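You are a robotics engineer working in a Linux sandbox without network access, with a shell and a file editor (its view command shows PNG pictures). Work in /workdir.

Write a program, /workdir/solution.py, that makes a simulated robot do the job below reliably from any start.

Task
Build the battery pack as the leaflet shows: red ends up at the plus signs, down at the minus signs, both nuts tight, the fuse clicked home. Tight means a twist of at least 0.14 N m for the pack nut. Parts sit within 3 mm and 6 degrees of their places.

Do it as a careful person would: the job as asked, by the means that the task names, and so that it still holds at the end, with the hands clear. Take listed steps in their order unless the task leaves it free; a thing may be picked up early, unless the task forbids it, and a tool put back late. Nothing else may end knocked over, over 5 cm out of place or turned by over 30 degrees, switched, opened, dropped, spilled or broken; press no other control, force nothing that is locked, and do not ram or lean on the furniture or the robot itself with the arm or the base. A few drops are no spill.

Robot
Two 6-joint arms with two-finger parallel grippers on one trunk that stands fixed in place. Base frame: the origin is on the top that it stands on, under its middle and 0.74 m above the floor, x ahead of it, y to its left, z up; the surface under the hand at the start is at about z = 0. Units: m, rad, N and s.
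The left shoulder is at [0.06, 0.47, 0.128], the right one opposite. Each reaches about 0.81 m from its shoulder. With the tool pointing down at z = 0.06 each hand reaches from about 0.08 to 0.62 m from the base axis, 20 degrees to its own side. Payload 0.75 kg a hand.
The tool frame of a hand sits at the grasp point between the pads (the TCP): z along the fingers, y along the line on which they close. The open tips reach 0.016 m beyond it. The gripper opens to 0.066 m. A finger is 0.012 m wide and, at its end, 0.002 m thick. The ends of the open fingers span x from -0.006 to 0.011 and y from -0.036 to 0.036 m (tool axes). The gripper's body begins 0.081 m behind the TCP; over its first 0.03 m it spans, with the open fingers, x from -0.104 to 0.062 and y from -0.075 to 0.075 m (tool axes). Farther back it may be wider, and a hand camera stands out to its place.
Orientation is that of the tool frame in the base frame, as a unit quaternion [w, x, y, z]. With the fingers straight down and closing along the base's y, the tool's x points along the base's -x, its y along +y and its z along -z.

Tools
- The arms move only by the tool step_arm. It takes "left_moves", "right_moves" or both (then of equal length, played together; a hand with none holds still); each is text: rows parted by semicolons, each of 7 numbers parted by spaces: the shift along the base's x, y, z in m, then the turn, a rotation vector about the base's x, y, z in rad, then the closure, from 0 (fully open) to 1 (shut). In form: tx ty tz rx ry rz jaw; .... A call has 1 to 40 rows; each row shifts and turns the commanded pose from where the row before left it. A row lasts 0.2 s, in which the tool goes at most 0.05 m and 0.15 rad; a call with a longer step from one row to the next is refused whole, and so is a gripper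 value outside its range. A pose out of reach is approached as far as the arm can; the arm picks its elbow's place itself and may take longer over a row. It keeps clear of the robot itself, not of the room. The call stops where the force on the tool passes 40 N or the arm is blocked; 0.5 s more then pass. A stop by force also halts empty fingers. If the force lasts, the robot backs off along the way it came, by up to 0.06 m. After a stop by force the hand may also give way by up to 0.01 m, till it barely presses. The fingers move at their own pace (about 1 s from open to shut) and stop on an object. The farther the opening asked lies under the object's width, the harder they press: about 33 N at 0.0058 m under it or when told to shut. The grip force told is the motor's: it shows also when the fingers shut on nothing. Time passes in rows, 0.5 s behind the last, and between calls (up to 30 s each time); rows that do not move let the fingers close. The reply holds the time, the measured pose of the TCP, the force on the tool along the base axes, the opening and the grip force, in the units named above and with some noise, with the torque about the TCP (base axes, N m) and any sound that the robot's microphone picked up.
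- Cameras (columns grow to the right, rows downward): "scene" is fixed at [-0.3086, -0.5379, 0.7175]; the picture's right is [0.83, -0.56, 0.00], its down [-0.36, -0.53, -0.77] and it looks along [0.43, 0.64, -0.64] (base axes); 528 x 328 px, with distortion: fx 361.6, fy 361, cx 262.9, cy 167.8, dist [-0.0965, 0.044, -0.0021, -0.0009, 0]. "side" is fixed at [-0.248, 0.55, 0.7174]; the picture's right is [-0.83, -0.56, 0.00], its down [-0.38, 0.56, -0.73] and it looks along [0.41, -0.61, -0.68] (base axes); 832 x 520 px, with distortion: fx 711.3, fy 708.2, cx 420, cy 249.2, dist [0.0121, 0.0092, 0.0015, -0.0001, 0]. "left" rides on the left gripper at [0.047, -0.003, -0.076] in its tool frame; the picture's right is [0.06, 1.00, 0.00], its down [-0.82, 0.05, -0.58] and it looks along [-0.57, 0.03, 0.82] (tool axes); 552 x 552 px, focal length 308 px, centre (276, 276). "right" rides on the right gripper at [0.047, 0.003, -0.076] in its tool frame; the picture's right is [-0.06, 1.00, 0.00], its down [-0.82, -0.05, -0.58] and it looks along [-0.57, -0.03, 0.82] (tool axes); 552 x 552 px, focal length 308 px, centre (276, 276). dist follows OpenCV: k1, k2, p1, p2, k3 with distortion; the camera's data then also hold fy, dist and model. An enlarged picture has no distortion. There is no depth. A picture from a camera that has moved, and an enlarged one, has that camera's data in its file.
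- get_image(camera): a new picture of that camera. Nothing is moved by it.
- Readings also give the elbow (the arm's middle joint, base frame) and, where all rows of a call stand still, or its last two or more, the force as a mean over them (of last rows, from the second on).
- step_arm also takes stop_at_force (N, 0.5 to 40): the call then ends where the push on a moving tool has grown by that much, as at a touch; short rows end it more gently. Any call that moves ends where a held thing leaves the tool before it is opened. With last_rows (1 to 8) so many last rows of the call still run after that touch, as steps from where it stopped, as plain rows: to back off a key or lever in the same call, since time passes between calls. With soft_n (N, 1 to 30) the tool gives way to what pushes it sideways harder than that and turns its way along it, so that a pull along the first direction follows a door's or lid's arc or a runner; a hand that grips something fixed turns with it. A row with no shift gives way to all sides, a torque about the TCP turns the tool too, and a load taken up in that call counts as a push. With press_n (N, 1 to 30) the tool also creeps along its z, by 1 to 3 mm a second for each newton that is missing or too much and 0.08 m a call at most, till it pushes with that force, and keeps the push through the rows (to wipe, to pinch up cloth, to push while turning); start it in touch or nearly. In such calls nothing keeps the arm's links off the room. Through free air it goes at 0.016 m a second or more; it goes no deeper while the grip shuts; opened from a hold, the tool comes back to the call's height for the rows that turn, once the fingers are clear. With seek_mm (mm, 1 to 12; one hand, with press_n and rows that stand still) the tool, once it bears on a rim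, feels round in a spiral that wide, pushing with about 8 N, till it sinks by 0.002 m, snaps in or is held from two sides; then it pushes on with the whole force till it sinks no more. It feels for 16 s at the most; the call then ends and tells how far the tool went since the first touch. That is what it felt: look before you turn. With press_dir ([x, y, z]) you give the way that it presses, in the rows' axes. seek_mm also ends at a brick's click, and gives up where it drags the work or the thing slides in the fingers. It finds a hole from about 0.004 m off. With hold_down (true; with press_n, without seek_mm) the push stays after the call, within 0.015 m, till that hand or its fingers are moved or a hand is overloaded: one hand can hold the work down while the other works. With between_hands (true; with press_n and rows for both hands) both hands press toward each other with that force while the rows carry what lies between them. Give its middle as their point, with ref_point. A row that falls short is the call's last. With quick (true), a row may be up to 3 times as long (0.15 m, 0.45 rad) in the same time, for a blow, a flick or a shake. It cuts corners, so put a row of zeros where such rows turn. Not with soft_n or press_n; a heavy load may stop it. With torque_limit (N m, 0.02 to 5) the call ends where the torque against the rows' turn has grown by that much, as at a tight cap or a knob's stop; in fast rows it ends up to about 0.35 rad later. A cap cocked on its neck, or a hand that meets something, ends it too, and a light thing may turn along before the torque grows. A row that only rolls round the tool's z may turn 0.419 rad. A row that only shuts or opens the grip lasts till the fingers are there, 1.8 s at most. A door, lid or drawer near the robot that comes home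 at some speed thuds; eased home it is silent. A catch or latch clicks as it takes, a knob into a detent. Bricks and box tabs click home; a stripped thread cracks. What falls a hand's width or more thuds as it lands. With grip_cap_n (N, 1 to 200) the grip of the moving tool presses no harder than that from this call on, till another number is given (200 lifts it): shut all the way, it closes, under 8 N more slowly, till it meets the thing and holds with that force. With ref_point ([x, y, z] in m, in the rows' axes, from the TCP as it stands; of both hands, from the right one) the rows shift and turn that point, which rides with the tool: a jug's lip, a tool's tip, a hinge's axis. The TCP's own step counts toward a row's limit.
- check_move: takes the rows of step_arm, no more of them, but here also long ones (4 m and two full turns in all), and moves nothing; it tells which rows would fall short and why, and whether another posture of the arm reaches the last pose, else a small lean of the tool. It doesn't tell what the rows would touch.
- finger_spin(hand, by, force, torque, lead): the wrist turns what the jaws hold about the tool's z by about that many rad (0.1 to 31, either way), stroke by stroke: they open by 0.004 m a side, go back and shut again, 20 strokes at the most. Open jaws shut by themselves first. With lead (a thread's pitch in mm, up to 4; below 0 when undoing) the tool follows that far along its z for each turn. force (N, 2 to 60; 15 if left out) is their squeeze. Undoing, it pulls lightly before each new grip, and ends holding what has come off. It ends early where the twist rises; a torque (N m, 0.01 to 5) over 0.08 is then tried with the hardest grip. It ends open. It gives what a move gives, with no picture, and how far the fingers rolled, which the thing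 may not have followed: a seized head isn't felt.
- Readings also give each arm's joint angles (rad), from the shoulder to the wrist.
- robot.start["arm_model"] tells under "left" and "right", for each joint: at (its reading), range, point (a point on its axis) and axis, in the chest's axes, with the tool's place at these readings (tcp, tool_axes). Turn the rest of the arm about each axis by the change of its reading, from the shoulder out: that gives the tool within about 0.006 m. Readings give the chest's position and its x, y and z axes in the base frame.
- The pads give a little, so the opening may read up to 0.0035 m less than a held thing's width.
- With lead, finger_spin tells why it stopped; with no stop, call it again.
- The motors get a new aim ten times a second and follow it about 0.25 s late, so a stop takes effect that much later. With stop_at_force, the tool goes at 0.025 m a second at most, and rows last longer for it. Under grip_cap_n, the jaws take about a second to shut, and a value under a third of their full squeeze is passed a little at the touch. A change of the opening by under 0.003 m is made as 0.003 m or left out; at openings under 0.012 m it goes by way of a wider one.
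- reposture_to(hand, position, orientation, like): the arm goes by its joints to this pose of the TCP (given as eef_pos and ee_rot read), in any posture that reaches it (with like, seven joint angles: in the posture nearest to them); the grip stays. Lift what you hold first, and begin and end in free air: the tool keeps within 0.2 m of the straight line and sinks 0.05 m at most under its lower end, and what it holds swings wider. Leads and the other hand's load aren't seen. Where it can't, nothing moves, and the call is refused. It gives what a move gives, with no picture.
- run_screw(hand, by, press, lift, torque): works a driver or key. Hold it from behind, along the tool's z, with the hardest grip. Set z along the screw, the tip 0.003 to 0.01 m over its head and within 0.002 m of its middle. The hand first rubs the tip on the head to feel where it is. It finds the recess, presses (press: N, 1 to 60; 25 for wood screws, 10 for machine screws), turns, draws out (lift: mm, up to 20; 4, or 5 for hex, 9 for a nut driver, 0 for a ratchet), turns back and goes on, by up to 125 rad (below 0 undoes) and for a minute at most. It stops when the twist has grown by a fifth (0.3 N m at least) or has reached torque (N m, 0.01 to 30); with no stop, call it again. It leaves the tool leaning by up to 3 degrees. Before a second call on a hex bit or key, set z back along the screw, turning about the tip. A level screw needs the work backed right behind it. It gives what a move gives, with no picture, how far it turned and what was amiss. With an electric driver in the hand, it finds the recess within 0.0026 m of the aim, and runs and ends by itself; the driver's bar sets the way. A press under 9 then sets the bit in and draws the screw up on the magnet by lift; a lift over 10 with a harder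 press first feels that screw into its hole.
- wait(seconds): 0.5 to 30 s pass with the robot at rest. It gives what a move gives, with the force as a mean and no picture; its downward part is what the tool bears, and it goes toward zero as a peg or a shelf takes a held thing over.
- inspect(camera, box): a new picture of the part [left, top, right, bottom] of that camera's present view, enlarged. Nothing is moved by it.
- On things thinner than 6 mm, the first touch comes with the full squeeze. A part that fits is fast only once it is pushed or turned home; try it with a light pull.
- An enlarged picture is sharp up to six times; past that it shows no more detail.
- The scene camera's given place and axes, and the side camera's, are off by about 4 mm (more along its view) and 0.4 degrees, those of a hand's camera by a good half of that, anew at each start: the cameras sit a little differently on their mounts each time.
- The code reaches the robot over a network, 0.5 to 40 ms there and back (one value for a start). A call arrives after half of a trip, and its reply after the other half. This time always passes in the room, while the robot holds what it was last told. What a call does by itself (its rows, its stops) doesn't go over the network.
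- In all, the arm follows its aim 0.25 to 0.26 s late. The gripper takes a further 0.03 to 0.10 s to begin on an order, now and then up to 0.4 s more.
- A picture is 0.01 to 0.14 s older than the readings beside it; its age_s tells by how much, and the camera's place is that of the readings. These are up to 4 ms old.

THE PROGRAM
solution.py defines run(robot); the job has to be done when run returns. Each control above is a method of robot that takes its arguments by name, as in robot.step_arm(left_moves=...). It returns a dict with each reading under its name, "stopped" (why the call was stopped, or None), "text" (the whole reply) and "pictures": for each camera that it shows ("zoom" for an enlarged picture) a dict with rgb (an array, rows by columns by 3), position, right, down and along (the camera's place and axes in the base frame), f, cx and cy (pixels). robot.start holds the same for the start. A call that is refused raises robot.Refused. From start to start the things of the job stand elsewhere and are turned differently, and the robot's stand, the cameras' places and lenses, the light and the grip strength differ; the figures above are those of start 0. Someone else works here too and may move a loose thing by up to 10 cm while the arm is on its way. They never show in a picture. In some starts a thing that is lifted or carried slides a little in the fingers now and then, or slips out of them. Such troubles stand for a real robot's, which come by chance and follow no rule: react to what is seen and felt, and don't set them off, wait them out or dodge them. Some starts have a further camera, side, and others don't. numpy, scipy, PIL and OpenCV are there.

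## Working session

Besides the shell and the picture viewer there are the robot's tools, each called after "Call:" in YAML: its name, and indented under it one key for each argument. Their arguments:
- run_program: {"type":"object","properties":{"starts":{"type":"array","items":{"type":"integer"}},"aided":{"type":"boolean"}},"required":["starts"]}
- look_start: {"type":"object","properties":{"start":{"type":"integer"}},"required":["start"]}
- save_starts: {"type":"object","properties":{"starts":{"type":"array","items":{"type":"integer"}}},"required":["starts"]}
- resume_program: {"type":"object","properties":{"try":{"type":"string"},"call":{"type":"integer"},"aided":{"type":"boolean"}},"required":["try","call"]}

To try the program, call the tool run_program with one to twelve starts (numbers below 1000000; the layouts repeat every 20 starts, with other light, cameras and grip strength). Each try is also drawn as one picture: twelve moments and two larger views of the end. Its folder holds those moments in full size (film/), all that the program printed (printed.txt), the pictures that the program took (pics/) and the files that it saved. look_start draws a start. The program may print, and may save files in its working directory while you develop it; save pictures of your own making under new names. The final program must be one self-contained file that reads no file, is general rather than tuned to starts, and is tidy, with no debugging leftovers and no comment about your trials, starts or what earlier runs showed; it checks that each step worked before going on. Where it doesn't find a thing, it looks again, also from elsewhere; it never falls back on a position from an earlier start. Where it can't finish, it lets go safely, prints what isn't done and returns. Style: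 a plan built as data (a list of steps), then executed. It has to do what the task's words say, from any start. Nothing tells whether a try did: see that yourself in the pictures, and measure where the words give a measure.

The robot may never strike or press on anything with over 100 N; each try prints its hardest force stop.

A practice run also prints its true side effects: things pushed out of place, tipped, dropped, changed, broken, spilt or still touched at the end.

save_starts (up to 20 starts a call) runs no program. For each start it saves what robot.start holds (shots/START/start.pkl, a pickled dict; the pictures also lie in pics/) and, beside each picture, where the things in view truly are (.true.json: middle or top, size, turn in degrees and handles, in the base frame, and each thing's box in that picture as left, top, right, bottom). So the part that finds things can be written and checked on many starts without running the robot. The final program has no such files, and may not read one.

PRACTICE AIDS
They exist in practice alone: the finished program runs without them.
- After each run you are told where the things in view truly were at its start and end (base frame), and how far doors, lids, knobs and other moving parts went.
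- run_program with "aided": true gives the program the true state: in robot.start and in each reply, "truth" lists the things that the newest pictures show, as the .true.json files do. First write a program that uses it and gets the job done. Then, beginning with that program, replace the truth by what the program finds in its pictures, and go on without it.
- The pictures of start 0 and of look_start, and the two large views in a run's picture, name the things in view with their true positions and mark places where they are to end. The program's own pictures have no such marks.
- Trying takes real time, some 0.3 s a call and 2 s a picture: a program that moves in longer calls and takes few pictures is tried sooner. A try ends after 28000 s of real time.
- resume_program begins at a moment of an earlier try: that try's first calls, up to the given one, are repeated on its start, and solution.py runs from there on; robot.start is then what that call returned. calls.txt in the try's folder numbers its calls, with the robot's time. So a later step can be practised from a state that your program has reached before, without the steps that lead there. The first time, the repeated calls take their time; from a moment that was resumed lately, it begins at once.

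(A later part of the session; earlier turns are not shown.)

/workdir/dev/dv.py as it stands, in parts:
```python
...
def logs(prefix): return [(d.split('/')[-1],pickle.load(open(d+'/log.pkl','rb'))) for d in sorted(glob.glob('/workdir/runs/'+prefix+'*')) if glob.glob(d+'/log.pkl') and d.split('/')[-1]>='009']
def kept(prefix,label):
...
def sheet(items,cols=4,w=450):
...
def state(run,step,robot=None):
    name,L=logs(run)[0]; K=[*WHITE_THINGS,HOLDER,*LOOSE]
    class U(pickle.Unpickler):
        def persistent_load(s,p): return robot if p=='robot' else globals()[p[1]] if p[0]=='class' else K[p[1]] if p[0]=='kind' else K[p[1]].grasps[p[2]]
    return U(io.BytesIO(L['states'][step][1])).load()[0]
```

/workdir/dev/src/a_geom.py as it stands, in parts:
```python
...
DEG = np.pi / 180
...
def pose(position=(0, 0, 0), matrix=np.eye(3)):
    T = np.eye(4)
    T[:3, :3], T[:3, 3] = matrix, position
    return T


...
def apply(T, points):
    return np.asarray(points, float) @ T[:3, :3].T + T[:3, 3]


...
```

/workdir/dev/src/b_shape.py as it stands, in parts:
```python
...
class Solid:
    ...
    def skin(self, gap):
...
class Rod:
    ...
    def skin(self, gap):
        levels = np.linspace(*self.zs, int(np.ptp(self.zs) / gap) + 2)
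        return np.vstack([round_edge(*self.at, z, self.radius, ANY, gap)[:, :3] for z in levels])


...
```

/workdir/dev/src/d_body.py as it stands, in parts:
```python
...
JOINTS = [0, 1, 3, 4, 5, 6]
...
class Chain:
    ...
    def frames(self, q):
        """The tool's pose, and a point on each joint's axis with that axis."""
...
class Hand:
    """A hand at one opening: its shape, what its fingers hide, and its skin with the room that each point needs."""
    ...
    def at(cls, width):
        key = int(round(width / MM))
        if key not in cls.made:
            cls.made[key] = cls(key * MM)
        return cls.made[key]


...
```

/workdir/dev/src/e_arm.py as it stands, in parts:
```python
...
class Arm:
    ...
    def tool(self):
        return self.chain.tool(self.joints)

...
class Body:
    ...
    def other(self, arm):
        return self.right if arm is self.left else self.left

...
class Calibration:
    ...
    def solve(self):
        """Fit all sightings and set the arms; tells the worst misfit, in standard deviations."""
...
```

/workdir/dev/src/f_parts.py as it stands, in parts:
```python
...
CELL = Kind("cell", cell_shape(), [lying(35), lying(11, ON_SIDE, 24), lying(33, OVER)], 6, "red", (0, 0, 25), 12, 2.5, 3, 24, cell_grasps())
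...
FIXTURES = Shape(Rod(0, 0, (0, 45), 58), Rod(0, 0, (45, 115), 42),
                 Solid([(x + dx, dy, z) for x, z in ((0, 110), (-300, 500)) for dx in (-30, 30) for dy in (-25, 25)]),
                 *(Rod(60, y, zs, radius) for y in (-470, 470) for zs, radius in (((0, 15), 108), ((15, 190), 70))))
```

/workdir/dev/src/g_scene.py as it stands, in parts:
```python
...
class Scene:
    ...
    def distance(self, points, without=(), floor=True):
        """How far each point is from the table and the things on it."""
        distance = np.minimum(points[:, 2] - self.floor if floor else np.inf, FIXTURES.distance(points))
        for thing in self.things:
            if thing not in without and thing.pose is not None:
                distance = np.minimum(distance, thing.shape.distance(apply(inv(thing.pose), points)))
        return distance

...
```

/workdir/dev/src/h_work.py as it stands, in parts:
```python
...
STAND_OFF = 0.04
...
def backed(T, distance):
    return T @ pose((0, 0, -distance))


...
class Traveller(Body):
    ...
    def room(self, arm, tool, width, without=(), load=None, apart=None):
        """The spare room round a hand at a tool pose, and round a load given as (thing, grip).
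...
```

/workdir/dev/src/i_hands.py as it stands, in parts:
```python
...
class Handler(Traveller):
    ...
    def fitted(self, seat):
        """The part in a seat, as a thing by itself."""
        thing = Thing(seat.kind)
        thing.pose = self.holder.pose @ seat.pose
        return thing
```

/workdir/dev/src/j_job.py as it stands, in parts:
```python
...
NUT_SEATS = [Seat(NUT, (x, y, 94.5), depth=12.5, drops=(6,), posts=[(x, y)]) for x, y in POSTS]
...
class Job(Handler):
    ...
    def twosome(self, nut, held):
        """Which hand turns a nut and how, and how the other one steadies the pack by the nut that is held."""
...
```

View /workdir/dev/t2.png

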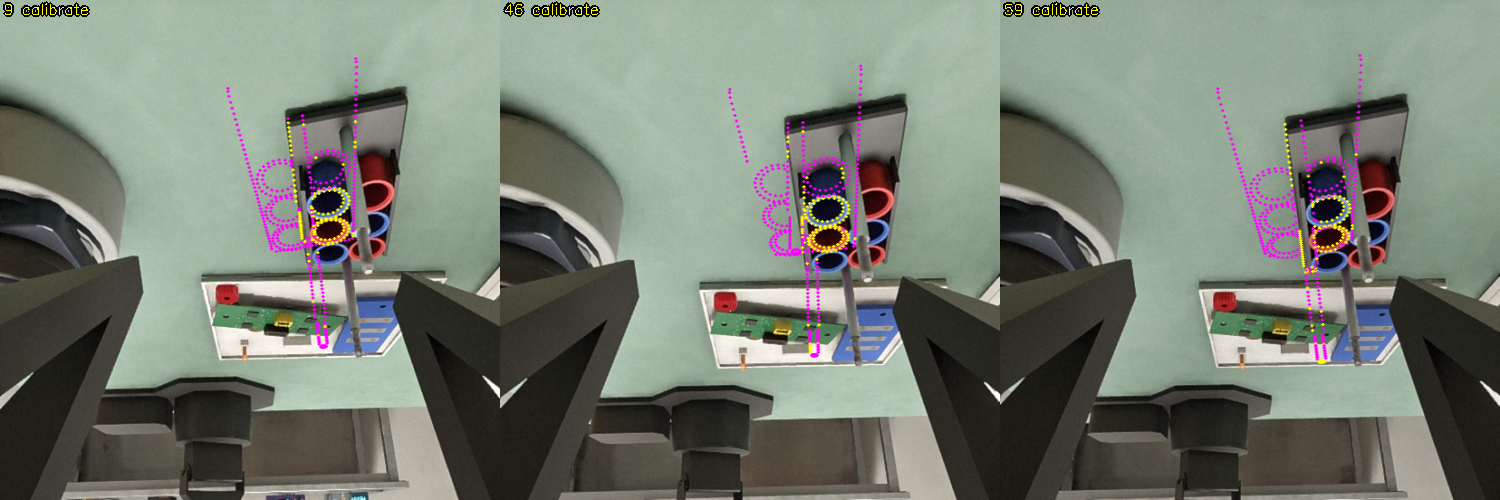

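```bash
cd /workdir/runs; grep -v "steer\| try" 026_start4/trace.txt | cut -c1-260 | awk '/step 11/,0' | grep -v "stroke\|sight nut" | head -70
```

```text
[287   554] ==== step 11 put on a nut
[287   554] pick nut left [120.73 -38.09  15.72] yaw 120.045
[296   572]   closed on nut left 0.019 [-0.52  0.19 -0.16  0.01  0.1   0.05]
[299   579]   in hand nut 0.962 51 off [-1.18  0.11  2.05  0.1  -1.11 -0.  ] 0.019
[300   579]   sight holder 0.6 183 moved [-0.4  -0.66  1.19 -0.31  0.19  0.14] [241.01  22.35   1.28]
[301   579]   guide 0.844 27 [-0.04 -0.03 -0.    0.   -0.    0.  ]
[306   586]   over [ 0.01 -0.18 -1.14 -0.02  0.03  0.03]
[308   589]   entered [0.07 0.69 0.57 0.09 0.   0.06]
[309   590]   down 0.006 [-0.01  1.33 -1.82  0.17  0.03  0.07]
[310   590]   in hand nut 0.865 45 off [-0.    0.01 -0.05  0.13  0.47  0.01] 0.019
[310   590]   held at [ 0.27 -0.56  7.95  0.29  0.32 -0.04]
[314   594]   sight holder 0.826 237 moved [-0.17  0.15 -0.24  0.15  0.   -0.18] [240.84  22.5    1.04]
[314   594]   seated [-0.01  0.07  5.25  0.24  0.61  0.  ]
[314   594] ==== step 12 run a nut down
[348   679]    >> step_arm stopped in row 10 (left hand): the torque grew by the amount asked; the commanded pose is now the measured one ['stopped in row 10 (left hand): the torque grew by the amount asked; the commanded pose is now the measured one']
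[353   685]   sight holder 0.782 344 moved [  7.99   3.9   -0.03  -0.49   0.41 -12.82] [248.83  26.41   1.01]
[353   685] ==== step 13 put on a nut
[353   685] TROUBLE no nut can be picked up
[365   704] pick nut right [ 143.5  -141.08   15.44] yaw 14.935
[371   725]   closed on nut right 0.018 [-0.28  0.14  0.14  0.16  0.65  0.17]
[375   736]   in hand nut 0.98 49 off [-1.22  0.05  0.3   0.12  2.67  0.01] 0.018
[376   736]   sight holder 0.789 270 moved [-0.57  0.55 -0.03  0.54  0.19  0.02] [248.91  27.08   1.1 ]
[377   736]   guide 0.844 27 [-0.03  0.92 -0.   -0.   -0.    0.  ]
[389   752]   over [-0.64 -0.23 -1.95 -0.09 -0.56 -0.11]
[391   755]   entered [ 0.58 -0.1  -0.66 -0.2  -0.74 -0.05]
[392   756]   down 0.006 [ 0.48  0.38  0.29  0.07 -0.4  -0.23]
[393   756]   in hand nut 0.939 46 off [ 0.06 -0.05 -0.23  0.15  0.29 -0.01] 0.018
[393   756]   held at [ 1.14  0.33  5.54 -0.05 -0.61  0.2 ]
[397   760]   sight holder 0.844 319 moved [-0.36 -0.74  0.   -0.12  0.14  0.22] [248.55  26.34   1.11]
[397   760]   seated [-0.78 -0.82  4.36  0.84  0.38 -0.01]
[397   760] ==== step 14 run a nut down
[439   852]    >> step_arm stopped in row 11 (right hand): the torque grew by the amount asked; the commanded pose is now the measured one ['stopped in row 11 (right hand): the torque grew by the amount asked; the commanded pose is now the measured one']
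[444   858]   sight holder 0.792 282 moved [ 2.43  2.87 -0.48  0.28 -0.51 -1.39] [250.98  29.21   0.63]
[444   858] ==== step 15 tighten the first nut
[445   867]    >> step_arm None ["right hand out of reach, approached as far as the arm can: row 30 (row 30: the arm would meet the robot's body; short by 0.003 m and 0.087 rad)"]
[445   867] TROUBLE a move was stopped: out of reach
[448   870]    >> step_arm None ["right hand out of reach, approached as far as the arm can: row 2 (row 2: the arm would meet the robot's body; short by 0.009 m and 0.0 rad)"]
[448   870] TROUBLE a move was stopped: out of reach
[451   872]    >> step_arm None ["right hand out of reach, approached as far as the arm can: row 2 (row 2: the arm would meet the robot's body; short by 0.01 m and 0.0 rad)"]
[451   872] TROUBLE a move was stopped: out of reach
[454   875]    >> step_arm None ["right hand out of reach, approached as far as the arm can: row 2 (row 2: the arm would meet the robot's body; short by 0.006 m and 0.0 rad)"]
[454   875] TROUBLE a move was stopped: out of reach
[457   878]    >> step_arm None ["right hand out of reach, approached as far as the arm can: row 2 (row 2: the arm would meet the robot's body; short by 0.016 m and 0.035 rad)"]
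[457   878] TROUBLE a move was stopped: out of reach
[460   880]    >> step_arm None ["right hand out of reach, approached as far as the arm can: row 1 (row 1: the arm would meet the robot's body; short by 0.008 m and 0.017 rad)"]
[460   880] TROUBLE a move was stopped: out of reach
[463   882]    >> step_arm None ["right hand out of reach, approached as far as the arm can: row 1 (row 1: the arm would meet the robot's body; short by 0.008 m and 0.017 rad)"]
[463   882] TROUBLE a move was stopped: out of reach
[466   885]    >> step_arm None ["right hand out of reach, approached as far as the arm can: row 1 (row 1: the arm would meet the robot's body; short by 0.008 m and 0.017 rad)"]
[467   888] real 1759.394 cpu 160.527
```

```bash
cd /workdir/dev; python - <<'E'
from dv import *
name,L=logs('026_start4')[0]
for n in range(443,452):
    c=L['calls'][n]; r=c['reply']
    print(n+1,c['name'],[k for k in c['args']],[len(v.split(';')) for v in c['args'].values() if isinstance(v,str)])
    if 'right_eef_pos' in r: print('   R',r['right_eef_pos'],np.array(r['right_joint angles'])/DEG,'L',r['left_eef_pos'])
job=state('026_start4',15)
nut,held=job.fitted(NUT_SEATS[0]),job.fitted(NUT_SEATS[1])
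arm,grasp,hold=job.twosome(nut.pose,held.pose)
h=job.other(arm); print(arm.side,nut.pose[:3,3],held.pose[:3,3]); T=backed(held.pose@hold.pose,STAND_OFF); print(T, h.chain.solve(T)/DEG, h.offsets/DEG, job.room(h,T,hold.opening))
print(FIXTURES.distance(apply(T,Hand.at(hold.opening).skin)).min())
r=L['calls'][444]['reply']; q=np.array(r['right_joint angles'])[JOINTS]; T=h.chain.tool(q); print(T); P=apply(T,Hand.at(hold.opening).skin); d=FIXTURES.distance(P); print(d.min(),P[d.argmin()],Hand.at(hold.opening).skin[d.argmin()]); print(h.chain.frames(q)[1])
E
```

```text
444 inspect ['camera', 'box'] [1]
445 step_arm ['right_moves'] [34]
   R [0.1681, 0.0584, 0.1221] [ 96.03  39.59   0.    66.58 -55.    83.71  95.91] L [0.1461, 0.2829, 0.2414]
446 step_arm ['left_moves'] [1]
   R [0.1681, 0.0583, 0.1218] [ 96.03  39.59   0.    66.69 -55.    83.71  95.91] L [0.1461, 0.2829, 0.2414]
447 step_arm ['right_moves'] [1]
   R [0.1681, 0.0587, 0.1215] [ 96.03  39.59   0.    66.69 -55.12  83.59  95.91] L [0.1461, 0.2829, 0.2414]
448 step_arm ['right_moves'] [6]
   R [0.1603, 0.058, 0.1216] [ 96.89  39.59   0.    66.69 -55.    84.22  95.63] L [0.146, 0.2829, 0.2416]
449 step_arm ['left_moves'] [1]
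   R [0.1599, 0.0581, 0.122] [ 96.89  39.59   0.    66.69 -55.    84.22  95.63] L [0.146, 0.2829, 0.2416]
450 step_arm ['right_moves'] [1]
   R [0.1597, 0.0583, 0.1225] [ 96.89  39.59   0.    66.58 -55.    84.28  95.63] L [0.146, 0.2829, 0.2416]
451 step_arm ['right_moves'] [6]
   R [0.1511, 0.0589, 0.1377] [ 97.92  38.62   0.    65.37 -54.89  85.77  95.23] L [0.146, 0.2829, 0.2416]
452 step_arm ['left_moves'] [1]
   R [0.1509, 0.059, 0.1383] [ 97.92  38.62   0.    65.37 -54.77  85.77  95.23] L [0.146, 0.2829, 0.2416]
left [0.3 0.  0.1] [0.21 0.05 0.1 ]
[[-0.57 -0.02  0.82  0.17]
 [-0.01  1.    0.02  0.05]
 [-0.82 -0.   -0.57  0.12]
 [ 0.    0.    0.    1.  ]] [ 96.44  39.04  67.56 -55.09  84.62 106.49] [-0.92 -0.48  0.37  2.35  1.03 -0.11] 0.00032122876050458965
0.00832122876050459
[[-0.56 -0.13  0.82  0.17]
 [-0.19  0.98  0.03  0.06]
 [-0.8  -0.13 -0.58  0.12]
 [ 0.    0.    0.    1.  ]]
0.014034426929610114 [-0.04  0.03  0.22] [ 0.04 -0.01 -0.23]
[[ 0.06 -0.47  0.13]
 [ 0.06 -0.47  0.13]
 [ 0.04 -0.23  0.32]
 [ 0.    0.05  0.24]
 [ 0.    0.05  0.24]
 [ 0.    0.05  0.24]]
```

View /workdir/runs/026_start4/film.png

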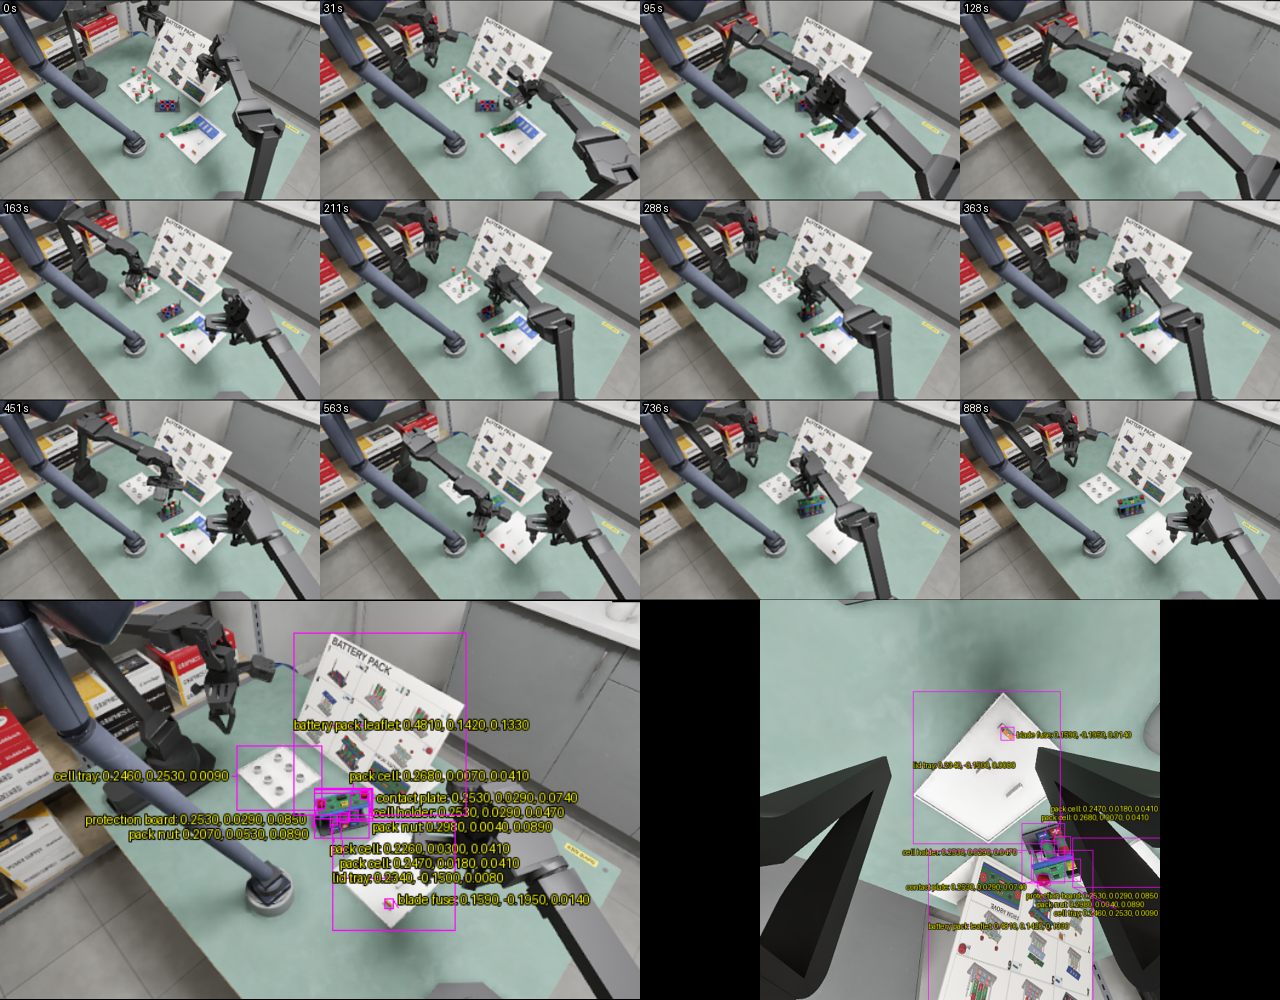

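```bash
cd /workdir/runs; for s in 5 7 15; do echo "--- $s"; grep -v "steer\| try" 026_start$s/trace.txt | cut -c1-220 | grep -B9 -A4 "TROUBLE the cell does not sit"; done
```

```text
--- 5
[ 89   204]   sight holder 0.965 300 moved [ 0.11 -0.76  0.02 -0.06  0.19 -0.03] [241.66  18.26  -0.26]
[ 93   211]   over [ 0.38 -0.11 -1.21  0.05 -0.09 -0.05]
[ 95   214]   entered [ 0.98 -0.25 -0.52 -0.08 -0.11 -0.1 ]
[ 96   215]   down 0.0 [ 0.4  -0.33 -0.7   0.07 -0.19 -0.11]
[ 97   215]   in hand cell 0.915 43 off [-0.21 -0.16  0.04  0.31 -0.35 -0.  ] 0.017
[ 97   215]   held at [-0.37  0.23 -0.72  0.18  0.34 -0.1 ]
[101   220]   sight holder 0.93 331 moved [-0.03  0.3   0.35  0.12  0.04  0.12] [241.63  18.56   0.09]
[101   220]   sight cell 0.638 60 moved [-1.88  0.65  3.16  1.38  1.13 -0.  ] [259.39   0.74  45.16]
[101   220]   seated [-1.88  0.65  3.16  1.38  1.13 -0.  ]
[101   220] TROUBLE the cell does not sit
[113   238] pick cell left [299.87 193.97  32.83] yaw 150.031
[115   259]   sight cell 0.672 88 moved [-3.63  0.47  3.63 -0.29  0.03 -0.02] [296.24 194.44  36.46]
[119   264]   closed on cell left 0.017 [ 0.36  0.25 -0.02  0.35 -0.28 -0.02]
[120   266] hand over [ 98.04  43.46 169.73] [ 0.43 -0.9  -0.  ] [ 100.98    5.3   141.6  -138.6    63.89   -6.15] [ 60.15  13.08 129.02 119.06  69.29 -12.53]
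--- 7
[153   346]   sight holder 0.807 326 moved [-0.57 -0.38  0.11  0.21 -0.1   0.11] [250.28  23.01  -0.26]
[158   354]   over [-0.21  0.38  0.15  0.04 -0.11  0.04]
[160   357]   entered [ 0.43  1.12 -0.41  0.14 -0.24  0.05]
[161   359]   down 0.0 [ 0.28  0.19  0.16  0.12 -0.23 -0.03]
[162   359]   in hand cell 0.8 36 off [ 1.29  0.77 -0.95 -1.33  1.35 -0.04] 0.017
[162   359]   held at [-1.54 -0.08 -1.26  1.45 -1.5   0.04]
[166   364]   sight holder 0.796 293 moved [ 0.29 -0.14  0.02 -0.02 -0.   -0.12] [250.57  22.87  -0.24]
[166   364]   sight cell 0.598 58 moved [-2.87 -2.27  3.28 -1.52  3.73  0.05] [252.52  31.6   45.04]
[166   364]   seated [-2.87 -2.27  3.28 -1.52  3.73  0.05]
[166   364] TROUBLE the cell does not sit
[180   400]   sight holder 0.835 328 moved [ 2.21 -0.73 -0.22  0.13  0.08 -0.01] [249.79  22.88   0.15]
[181   400]   sight cell 0.74 71 moved [-0.64  0.05  0.95  0.66  0.24  0.  ] [253.89  33.88  43.11]
[181   400]   seated [-0.64  0.05  0.95  0.66  0.24  0.  ]
[181   400] ==== step 7 put in a cell
--- 15
[100   229]   sight holder 0.925 433 moved [-0.37  0.03  0.01 -0.07  0.02 -0.03] [239.83  -9.99   0.06]
[105   237]   over [-0.1  -0.33  0.47 -0.13 -0.08 -0.09]
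[107   240]   entered [ 0.11  0.19 -1.48 -0.18 -0.12 -0.05]
[108   242]   down 0.0 [ 0.36 -0.29 -0.44 -0.11 -0.1  -0.03]
[109   242]   in hand cell 0.848 56 off [ 0.06  0.11  0.08 -0.23  0.18  0.01] 0.017
[109   242]   held at [-0.78 -0.21 -0.32 -0.33 -0.21 -0.02]
[113   246]   sight holder 0.933 387 moved [ 0.35  1.02  0.04  0.07 -0.04 -0.42] [240.18  -8.97   0.09]
[113   246]   sight cell 0.755 74 moved [ 0.61  1.05 -5.06 -1.12  1.17  0.  ] [214.37  -3.23  37.03]
[113   246]   seated [ 0.61  1.05 -5.06 -1.12  1.17  0.  ]
[113   246] TROUBLE the cell does not sit
[127   283]   sight holder 0.853 382 moved [-0.69 -0.75 -0.94  0.07  0.02 -0.  ] [240.12  -9.81   0.12]
[128   283]   sight cell 0.792 80 moved [-0.33  0.25  0.73 -0.38  0.23 -0.  ] [213.21  -4.79  42.73]
[128   283]   seated [-0.33  0.25  0.73 -0.38  0.23 -0.  ]
[128   283] ==== step 5 put in a cell
```

```bash
cd /workdir/runs; grep -v "steer" 026_start5/trace.txt | cut -c1-200 | awk -F'[][ ]+' '$2>=101 && $2<=175' | head -80
```

```text
[101   220]   sight holder 0.93 331 moved [-0.03  0.3   0.35  0.12  0.04  0.12] [241.63  18.56   0.09]
[101   220]   sight cell 0.638 60 moved [-1.88  0.65  3.16  1.38  1.13 -0.  ] [259.39   0.74  45.16]
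[101   220]   seated [-1.88  0.65  3.16  1.38  1.13 -0.  ]
[101   220] TROUBLE the cell does not sit
[113   238]   try holder [115.  99.] 0.888 452 [242.1   17.94   0.26] 1.0
[113   238]   try cell [28. 77.] 0.406 37 [230.6  -68.63  33.32] -1.0
[113   238]   try cell [379. 179.] 0.689 99 [300.78 295.37  34.71] 1.0
[113   238]   try cell [290. 201.] 0.696 100 [333.66 201.07  35.16] 0.999
[113   238]   try cell [325. 159.] 0.649 93 [284.93 236.01  35.26] 1.0
[113   238]   try cell [285. 168.] 0.659 95 [296.82 193.67  35.45] 1.0
[113   238]   try cell [389.  89.] 0.253 40 [232.31 -62.99  33.44] -0.998
[113   238]   try cell [288.  68.] 0.28 42 [ 208.26 -168.48   33.42] -0.999
[113   238]   try cell [349. 308.] 0.832 119 [302.66 295.78  34.37] 1.0
[113   238]   try cell [281. 321.] 0.595 87 [333.81 201.61  35.23] 1.0
[113   238]   try cell [309. 297.] 0.793 113 [286.77 236.44  34.28] 1.0
[113   238]   try cell [278. 302.] 0.75 108 [299.87 193.97  32.83] 1.0
[113   238]   try cell [368. 240.] 0.511 33 [223.84 -44.51  11.09] -0.001
[113   238]   try cell [292. 229.] 0.23 37 [ 211.24 -167.9    32.99] -1.0
[113   238]   try board [263. 302.] 0.813 250 [ 312.93 -209.65   12.5 ] 0.997
[113   238]   try plate [ 37. 196.] 0.927 169 [ 354.97 -144.32   13.71] 1.0
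[113   238]   try nut [289.  64.] 0.905 76 [ 208.45 -168.04   15.95] 1.0
[113   238]   try fuse [269.  89.] 0.892 66 [ 224.13 -194.1    23.97] 1.0
[113   238] pick cell left [299.87 193.97  32.83] yaw 150.031
[115   259]   sight cell 0.672 88 moved [-3.63  0.47  3.63 -0.29  0.03 -0.02] [296.24 194.44  36.46]
[119   264]   closed on cell left 0.017 [ 0.36  0.25 -0.02  0.35 -0.28 -0.02]
[120   266] hand over [ 98.04  43.46 169.73] [ 0.43 -0.9  -0.  ] [ 100.98    5.3   141.6  -138.6    63.89   -6.15] [ 60.15  13.08 129.02 119.06  69.29 -12.53]
[124   284]   sight cell 0.911 112 moved [ 2.   -5.34  2.63 -0.32 -0.15  0.25] [116.74   7.43 168.73]
[126   285]   sight cell 0.839 104 moved [-0.04  0.74  0.25  0.07  0.03  0.03] [116.71   8.26 168.65]
[130   291]   closed on cell right 0.017 [ 0.01  0.14 -0.64  0.45  0.28  0.21]
[135   308]   in hand cell 0.857 84 off [-0.33 -0.33  1.56  0.79 -0.17 -0.02] 0.017
[136   308]   sight holder 0.879 270 moved [-0.08  0.6  -0.34  0.05  0.26  0.02] [242.02  18.54  -0.08]
[140   316]    >> step_arm stopped in row 6 (right hand): the force on the tool passed its limit at 40 N (the readings are from after the stop); the commanded pose is now the measured one ['stops so f
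[140   316] TROUBLE a move was stopped: stopped in row 6 (right hand): the force on the tool passed its limit at 40 N (the readings are from after the stop); the commanded pose is now the measured one
[141   317]    >> step_arm None ['stops so far: 1, the hardest at 40 N']
[142   319]    >> step_arm None ['stops so far: 1, the hardest at 40 N']
[143   322]    >> step_arm None ['stops so far: 1, the hardest at 40 N']
[144   325]    >> step_arm None ['stops so far: 1, the hardest at 40 N']
[146   328]    >> step_arm None ['stops so far: 1, the hardest at 40 N']
[148   330]    >> step_arm None ['stops so far: 1, the hardest at 40 N']
[150   332]    >> step_arm None ['stops so far: 1, the hardest at 40 N']
[151   332]   try holder [115. 104.] 0.888 451 [241.73  18.33   0.43] 1.0
[151   332]   try cell [28. 83.] 0.411 37 [229.67 -68.52  33.72] -1.0
[151   332]   try cell [380. 180.] 0.726 104 [300.55 295.44  34.7 ] 1.0
[151   332]   try cell [291. 203.] 0.711 102 [333.45 201.11  34.97] 0.998
[151   332]   try cell [327. 160.] 0.659 95 [284.64 236.08  35.24] 1.0
[151   332]   try cell [389.  89.] 0.245 39 [233.13 -63.32  33.59] -0.998
[151   332]   try cell [288.  68.] 0.274 41 [ 208.05 -168.38   33.58] -0.998
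[151   332]   try cell [265. 164.] 0.223 36 [ 307.03 -206.93   33.  ] -0.999
[151   332]   try cell [350. 309.] 0.81 116 [302.19 295.5   34.85] 1.0
[151   332]   try cell [309. 298.] 0.793 113 [286.78 236.34  34.04] 1.0
[151   332]   try cell [281. 322.] 0.743 107 [331.29 200.91  35.48] 0.997
[151   332]   try board [263. 303.] 0.805 175 [ 314.84 -209.65    9.9 ] 0.995
[151   332]   try plate [ 37. 201.] 0.925 163 [ 354.4  -144.35   13.87] 1.0
[151   332]   try nut [28. 83.] 0.853 72 [230.06 -68.7   13.94] 0.995
[151   332]   try nut [289.  63.] 0.905 76 [ 208.46 -168.03   15.84] 1.0
[151   332]   try fuse [268.  88.] 0.892 66 [ 224.25 -194.08   23.96] 1.0
[151   332] aside cell [  60.   -180.     31.15]
[152   347]    >> step_arm None ['stops so far: 1, the hardest at 40 N']
[153   349]    >> step_arm None ['stops so far: 1, the hardest at 40 N']
[154   350]    >> step_arm None ['stops so far: 1, the hardest at 40 N']
[155   352]    >> step_arm None ['stops so far: 1, the hardest at 40 N']
[156   352]   sight cell 0.908 118 moved [-2.52 -1.24  3.68  0.15  0.48  0.  ] [  57.48 -181.24   34.83]
[157   355]    >> step_arm None ['stops so far: 1, the hardest at 40 N']
[158   358]    >> step_arm None ['stops so far: 1, the hardest at 40 N']
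[159   358]   sight holder 0.879 450 moved [-0.06  0.49 -0.1   0.17  0.5   0.1 ] [241.68  18.82   0.33]
[160   358]   sight cell 0.839 73 moved [-0.83  0.63  2.5  -0.53 -0.81  0.  ] [260.68   1.02  44.68]
[160   358]   seated [-0.83  0.63  2.5  -0.53 -0.81  0.  ]
[160   358] ==== step 5 put in a cell
[160   358] pick cell right [  57.48 -181.24   34.83] yaw -89.67
[161   366]    >> step_arm None ['stops so far: 1, the hardest at 40 N']
[162   366]   sight cell 0.838 109 moved [ 0.03 -0.84  1.06  0.55 -0.48 -0.27] [  57.51 -182.08   35.89]
[163   367]    >> step_arm None ['stops so far: 1, the hardest at 40 N']
[164   369]    >> step_arm None ['stops so far: 1, the hardest at 40 N']
[165   370]    >> step_arm None ['stops so far: 1, the hardest at 40 N']
[166   371]    >> step_arm None ['stops so far: 1, the hardest at 40 N']
[166   371]   closed on cell right 0.017 [-0.75 -0.48  0.76 -0.26  0.1  -0.19]
[167   373]    >> step_arm None ['stops so far: 1, the hardest at 40 N']
[168   377]    >> step_arm None ['stops so far: 1, the hardest at 40 N']
[169   377]   in hand cell 0.859 85 off [-0.64  0.21  1.33 -0.45 -0.09  0.  ] 0.017
[170   377]   sight holder 0.912 392 moved [ 0.07 -0.34 -0.11  0.27 -0.34  0.03] [241.74  18.48   0.21]
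```

```bash
cd /workdir/dev; python - <<'E'
from dv import *
vs=[v for p,ns in (('026_start5',(101,)),('026_start7',(166,181)),('026_start15',(113,128))) for v in kept(p,'sight cell') if v.n in ns]
sheet([(v,[(CELL.shape,v.T)]) for v in vs],cols=3,w=500)
E
```

```text
(no output)
```

View /workdir/dev/t.png

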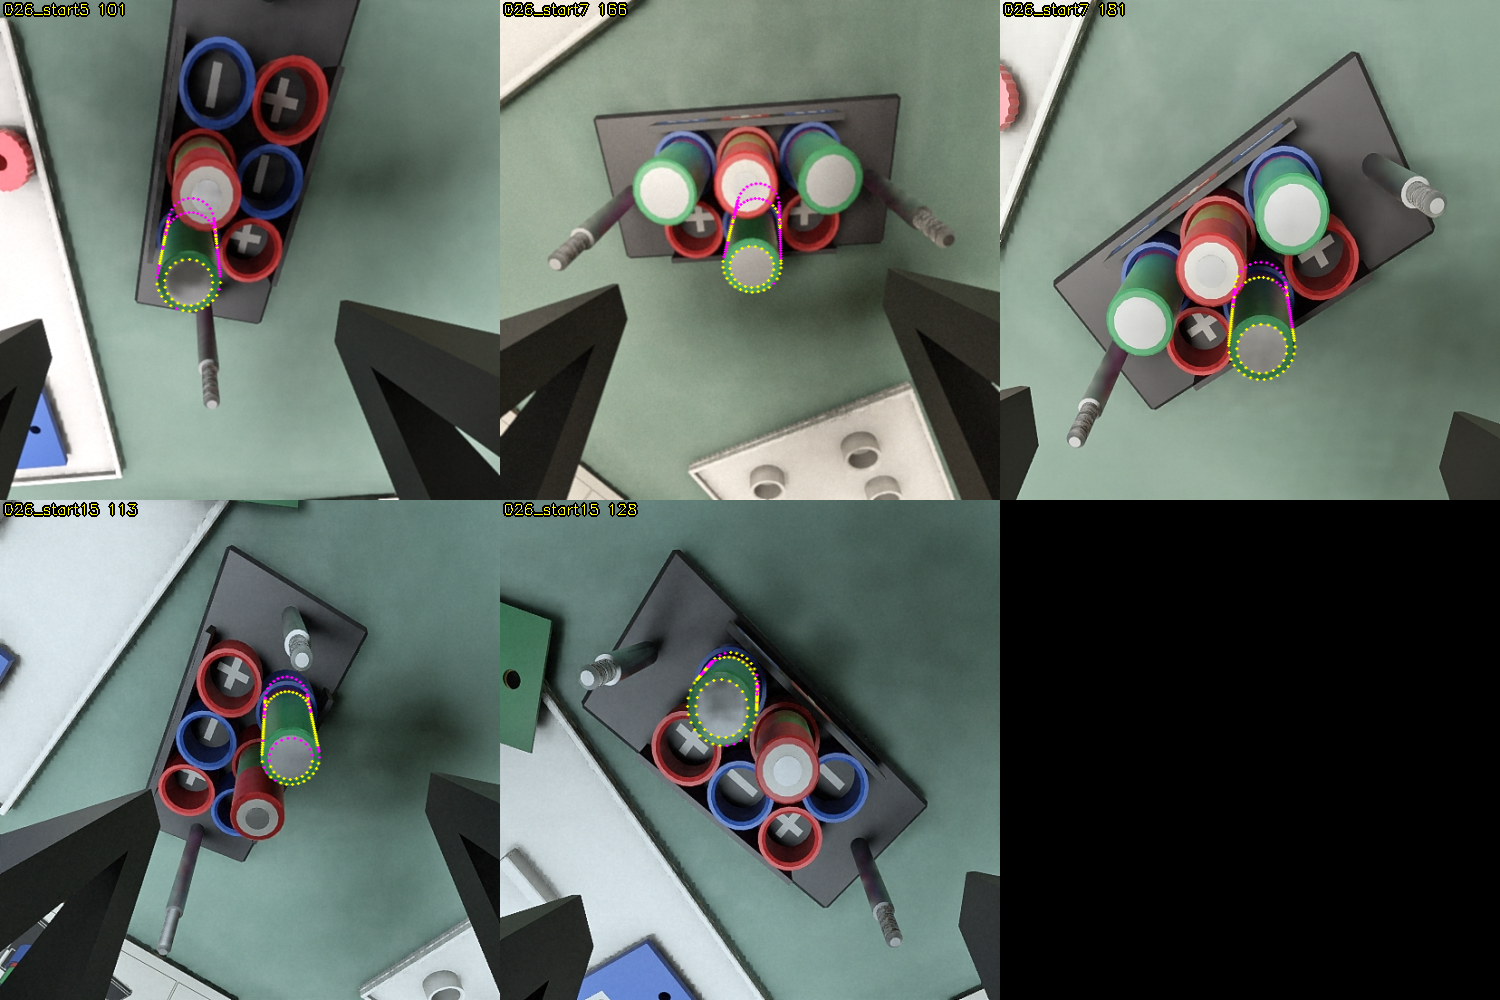

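```bash
cd /workdir/runs; f(){ grep -v "steer\| try\|stops so far: 1, the hardest at 40 N'\]$" 026_start$1/trace.txt | cut -c1-200 | grep -B$3 -A$4 "$2"; }; echo 5; f 5 "TROUBLE the nut is not" 8 8; f 5 "TROUBLE no way" 5 3; echo 7; f 7 "TROUBLE a move was" 6 12; f 7 "TROUBLE no way" 3 3; echo 1; f 1 "passed its limit" 8 8 | head -30
```

```text
5
[426   803]   sight nut 0.882 67 moved [ 0.15 -0.72 -1.39 -0.06  0.02 -0.  ] [293.92  -3.85  96.7 ]
[426   803]   stroke 5 None 1.648
[430   814]   sight nut 0.961 73 moved [ 0.59 -2.14  0.08  0.01 -0.07  0.  ] [294.51  -5.99  96.79]
[430   814]   stroke 6 None 1.731
[435   823]   sight nut 0.895 68 moved [ 0.4  -1.91 -1.21  0.01 -0.04  0.  ] [294.91  -7.9   95.57]
[435   823]   stroke 7 None 0.517
[438   829]    >> step_arm stopped in row 10 (right hand): the held thing left the tool; the commanded pose is now the measured one ['stops so far: 1, the hardest at 40 N', 'stopped in row 10 (right h
[440   832]   sight nut 0.172 10 moved [-12.71   2.26  -0.84  -0.02   0.01  -0.  ] [282.2   -5.64  94.73]
[440   832] TROUBLE the nut is not where it was
[455   866]   sight nut 0.882 67 moved [-3.35  0.9  -2.35 -0.   -0.05  0.  ] [276.55  11.17  95.01]
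[462   877]    >> step_arm stopped in row 5 (left hand): the held thing left the tool; the commanded pose is now the measured one ['stops so far: 1, the hardest at 40 N', 'stopped in row 5 (left hand)
[464   879]   sight nut 0.836 61 moved [ 1.75 -0.56 -0.26  0.08 -0.01 -0.  ] [278.29  10.61  94.75]
[464   879]   stroke 0 stopped in row 5 (left hand): the held thing left the tool; the commanded pose is now the measured one 0.385
[467   883]   sight holder 0.755 323 moved [-0.13  1.47  0.37  0.45 -0.28  1.37] [228.1   22.26   0.63]
[467   883] ==== step 13 put on a nut
[467   883] pick nut right [ 208.32 -168.39   15.95] yaw 179.993
[470   892]   sight nut 0.842 64 moved [-1.25  2.32  1.37 -0.77  1.69  0.1 ] [ 207.07 -166.08   17.32]
[634  1162]    twist 20.569 lag 1.223 T 0.185 strayed 0.685 0.019 32.9
[635  1164]    twist 25.732 lag 1.216 T 0.194 strayed 0.861 0.019 32.5
[636  1165]    twist 30.892 lag 1.213 T 0.225 strayed 0.946 0.019 33.1
[638  1167]   sight nut 0.961 73 moved [ 1.28  2.37 -0.08  0.03  0.03 -0.  ] [177.38  36.15  94.93]
[638  1167]   twists [0.11 0.12 0.17 0.17 0.2 ] [('holder', [222, 22, 47], 162.0, 0), ('ck nut', [271, 6, 89], 60.0, 0), ('ck nut', [172, 38, 89], -149.0, 0)]
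[644  1175] TROUBLE no way is clear for the right hand
[660  1210]   sight nut 0.974 74 moved [-1.25  0.02  0.64 -0.03 -0.01  0.  ] [277.77   0.84  95.15]
[666  1220]   sight nut 0.829 63 moved [-2.8   2.24  0.17  0.03  0.04 -0.  ] [177.69  36.31  95.26]
[672  1228]    twist 5.996 lag 1.23 T 0.257 strayed 0.099 0.019 32.8
7
[242   497] aside board [ 380.  -280.     1.5]
[247   507]   sight board 0.707 203 moved [0.39 0.21 2.11 0.11 0.31 0.09] [ 380.39 -279.79    3.61]
[247   507] pick plate right [ 359.23 -139.73   14.41] yaw -89.604
[249   512]   sight plate 1.0 343 moved [-1.94 -0.76 -0.57  0.33 -0.9   0.05] [ 357.29 -140.5    13.84]
[254   520]   closed on plate right 0.053 [ 0.28  0.77 -0.12  0.32  0.07 -0.15]
[256   525]    >> step_arm stopped in row 10 (right hand): the held thing left the tool; the commanded pose is now the measured one ['stopped in row 10 (right hand): the held thing left the tool; the 
[256   525] TROUBLE a move was stopped: stopped in row 10 (right hand): the held thing left the tool; the commanded pose is now the measured one
[268   543] pick plate right [ 298.92 -110.92   22.65] yaw -77.057
[270   562]   sight plate 1.0 351 moved [-2.65  2.64  2.79  0.48  0.09 -0.19] [ 296.27 -108.28   25.44]
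[275   569]   closed on plate right 0.053 [-0.17  0.05  0.43  0.2  -0.05 -0.22]
[278   576]   in hand plate 0.936 308 off [-0.36  0.01  0.11 -0.63  0.15 -0.18] 0.053
[279   576]   sight holder 0.817 178 moved [ 1.19 -0.42 -0.69 -0.05 -0.1   0.03] [248.5   23.87  -0.33]
[291   592]   over [-0.41  0.42 -0.02 -0.37 -0.35  0.14]
[293   595]   entered [-0.84 -0.13 -0.45 -0.4  -0.54 -0.15]
[294   597]   down 0.0 [-1.4  -0.35 -3.7  -0.22  0.05 -0.03]
[295   597]   in hand plate 0.971 302 off [ 0.04  0.02  3.67  0.29 -0.2   0.03] 0.053
[295   597]   held at [-0.62 -0.85 -0.04  0.08  0.16  0.03]
[299   602]   sight holder 0.863 69 moved [ 0.97  0.16  0.09  0.14  0.22 -0.1 ] [249.47  24.02  -0.24]
[299   602]   sight plate 0.991 324 moved [-0.36  0.58  0.16 -0.17 -0.33  0.05] [249.12  24.55  77.91]
[587  1100]    twist 33.668 lag 1.295 T 0.213 strayed 0.866 0.018 33.1
[589  1101]   sight nut 0.961 73 moved [ 0.    0.11 -0.44  0.04  0.   -0.  ] [211.74  53.66  95.12]
[589  1101]   twists [0.12 0.12 0.15 0.2 ] [('holder', [253, 30, 47], 152.0, 0), ('ck nut', [299, 5, 89], -108.0, 0), ('ck nut', [207, 54, 89], 180.0, 0)]
[595  1109] TROUBLE no way is clear for the right hand
[611  1142]   sight nut 0.934 71 moved [-1.74 -0.88  1.39 -0.04 -0.01  0.  ] [304.89   5.02  97.12]
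[617  1152]   sight nut 0.855 65 moved [-2.36  0.3  -0.48  0.05 -0.   -0.  ] [211.76  53.72  95.55]
[626  1163]    twist 19.006 lag 0.752 T 0.175 strayed 0.737 0.019 33.3
--
[632  1171]    twist 49.284 lag 1.414 T 0.245 strayed 1.677 0.018 32.8
[634  1173]   sight nut 0.921 70 moved [ 2.03  3.05 -0.36  0.03  0.01 -0.  ] [213.79  56.77  95.18]
[634  1173]   twists [0.21] [('holder', [254, 31, 47], 151.0, 0), ('ck nut', [299, 6, 89], -109.0, 0), ('ck nut', [208, 57, 89], 165.0, 0)]
[640  1181] TROUBLE no way is clear for the right hand
[656  1212]   sight nut 0.908 69 moved [-1.79 -0.54  1.21 -0.03 -0.04  0.  ] [305.44   5.21  96.95]
[662  1222]   sight nut 0.776 59 moved [-2.49  0.51 -0.75  0.04 -0.03 -0.  ] [213.61  56.39  95.25]
[669  1231]    twist 20.682 lag 1.079 T 0.195 strayed 0.212 0.018 32.9
1
[224   451]   sight cell 0.66 68 moved [0.02 0.96 0.62 1.03 1.06 0.01] [179.66  45.21  43.22]
[224   451]   seated [0.02 0.96 0.62 1.03 1.06 0.01]
[224   451] ==== step 9 put on the contact plate
[224   451] pick board right [ 278.18 -206.21   12.55] yaw -163.404
[227   459]   sight board 0.856 244 moved [ 0.06  2.43  0.53  0.17 -0.2   0.08] [ 278.24 -203.78   13.09]
[231   466]   closed on board right 0.03 [-0.02 -0.07  0.86  0.2   0.08  0.09]
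[233   468]   in hand board 0.799 179 off [-0.12  0.04 -0.09  0.22  0.09  0.73] 0.03
[233   468] aside board [ 280.  -280.     1.5]
[236   473]    >> step_arm stopped in row 1 (right hand): the force on the tool passed its limit at 40 N (the readings are from after the stop); the commanded pose is now the measured one ['stops so f
[238   475]   sight board 0.712 203 moved [-1.03 -2.47  0.6  -0.72  0.49 -0.22] [ 278.97 -282.47    2.1 ]
[238   475] pick plate right [ 293.37 -138.9    12.44] yaw -90.451
[240   480]   sight plate 0.977 333 moved [ 0.62  1.16 -0.37  0.99 -1.16  0.37] [ 293.99 -137.73   12.07]
[244   486]   closed on plate right 0.053 [ 0.46  0.36 -0.09  0.12  0.48  0.08]
[247   492]   in hand plate 0.959 302 off [-0.52 -0.14 -0.55  0.17  0.04  0.24] 0.053
[248   492]   sight holder 0.839 167 moved [-2.7   2.01  0.02 -0.22  0.48 -0.03] [198.89  30.77   0.64]
[255   502]   over [ 0.05 -0.25  0.65 -0.04  0.07  0.04]
[257   505]   entered [ -0.09  -1.63 -10.51  -1.03   0.25  -0.04]
```

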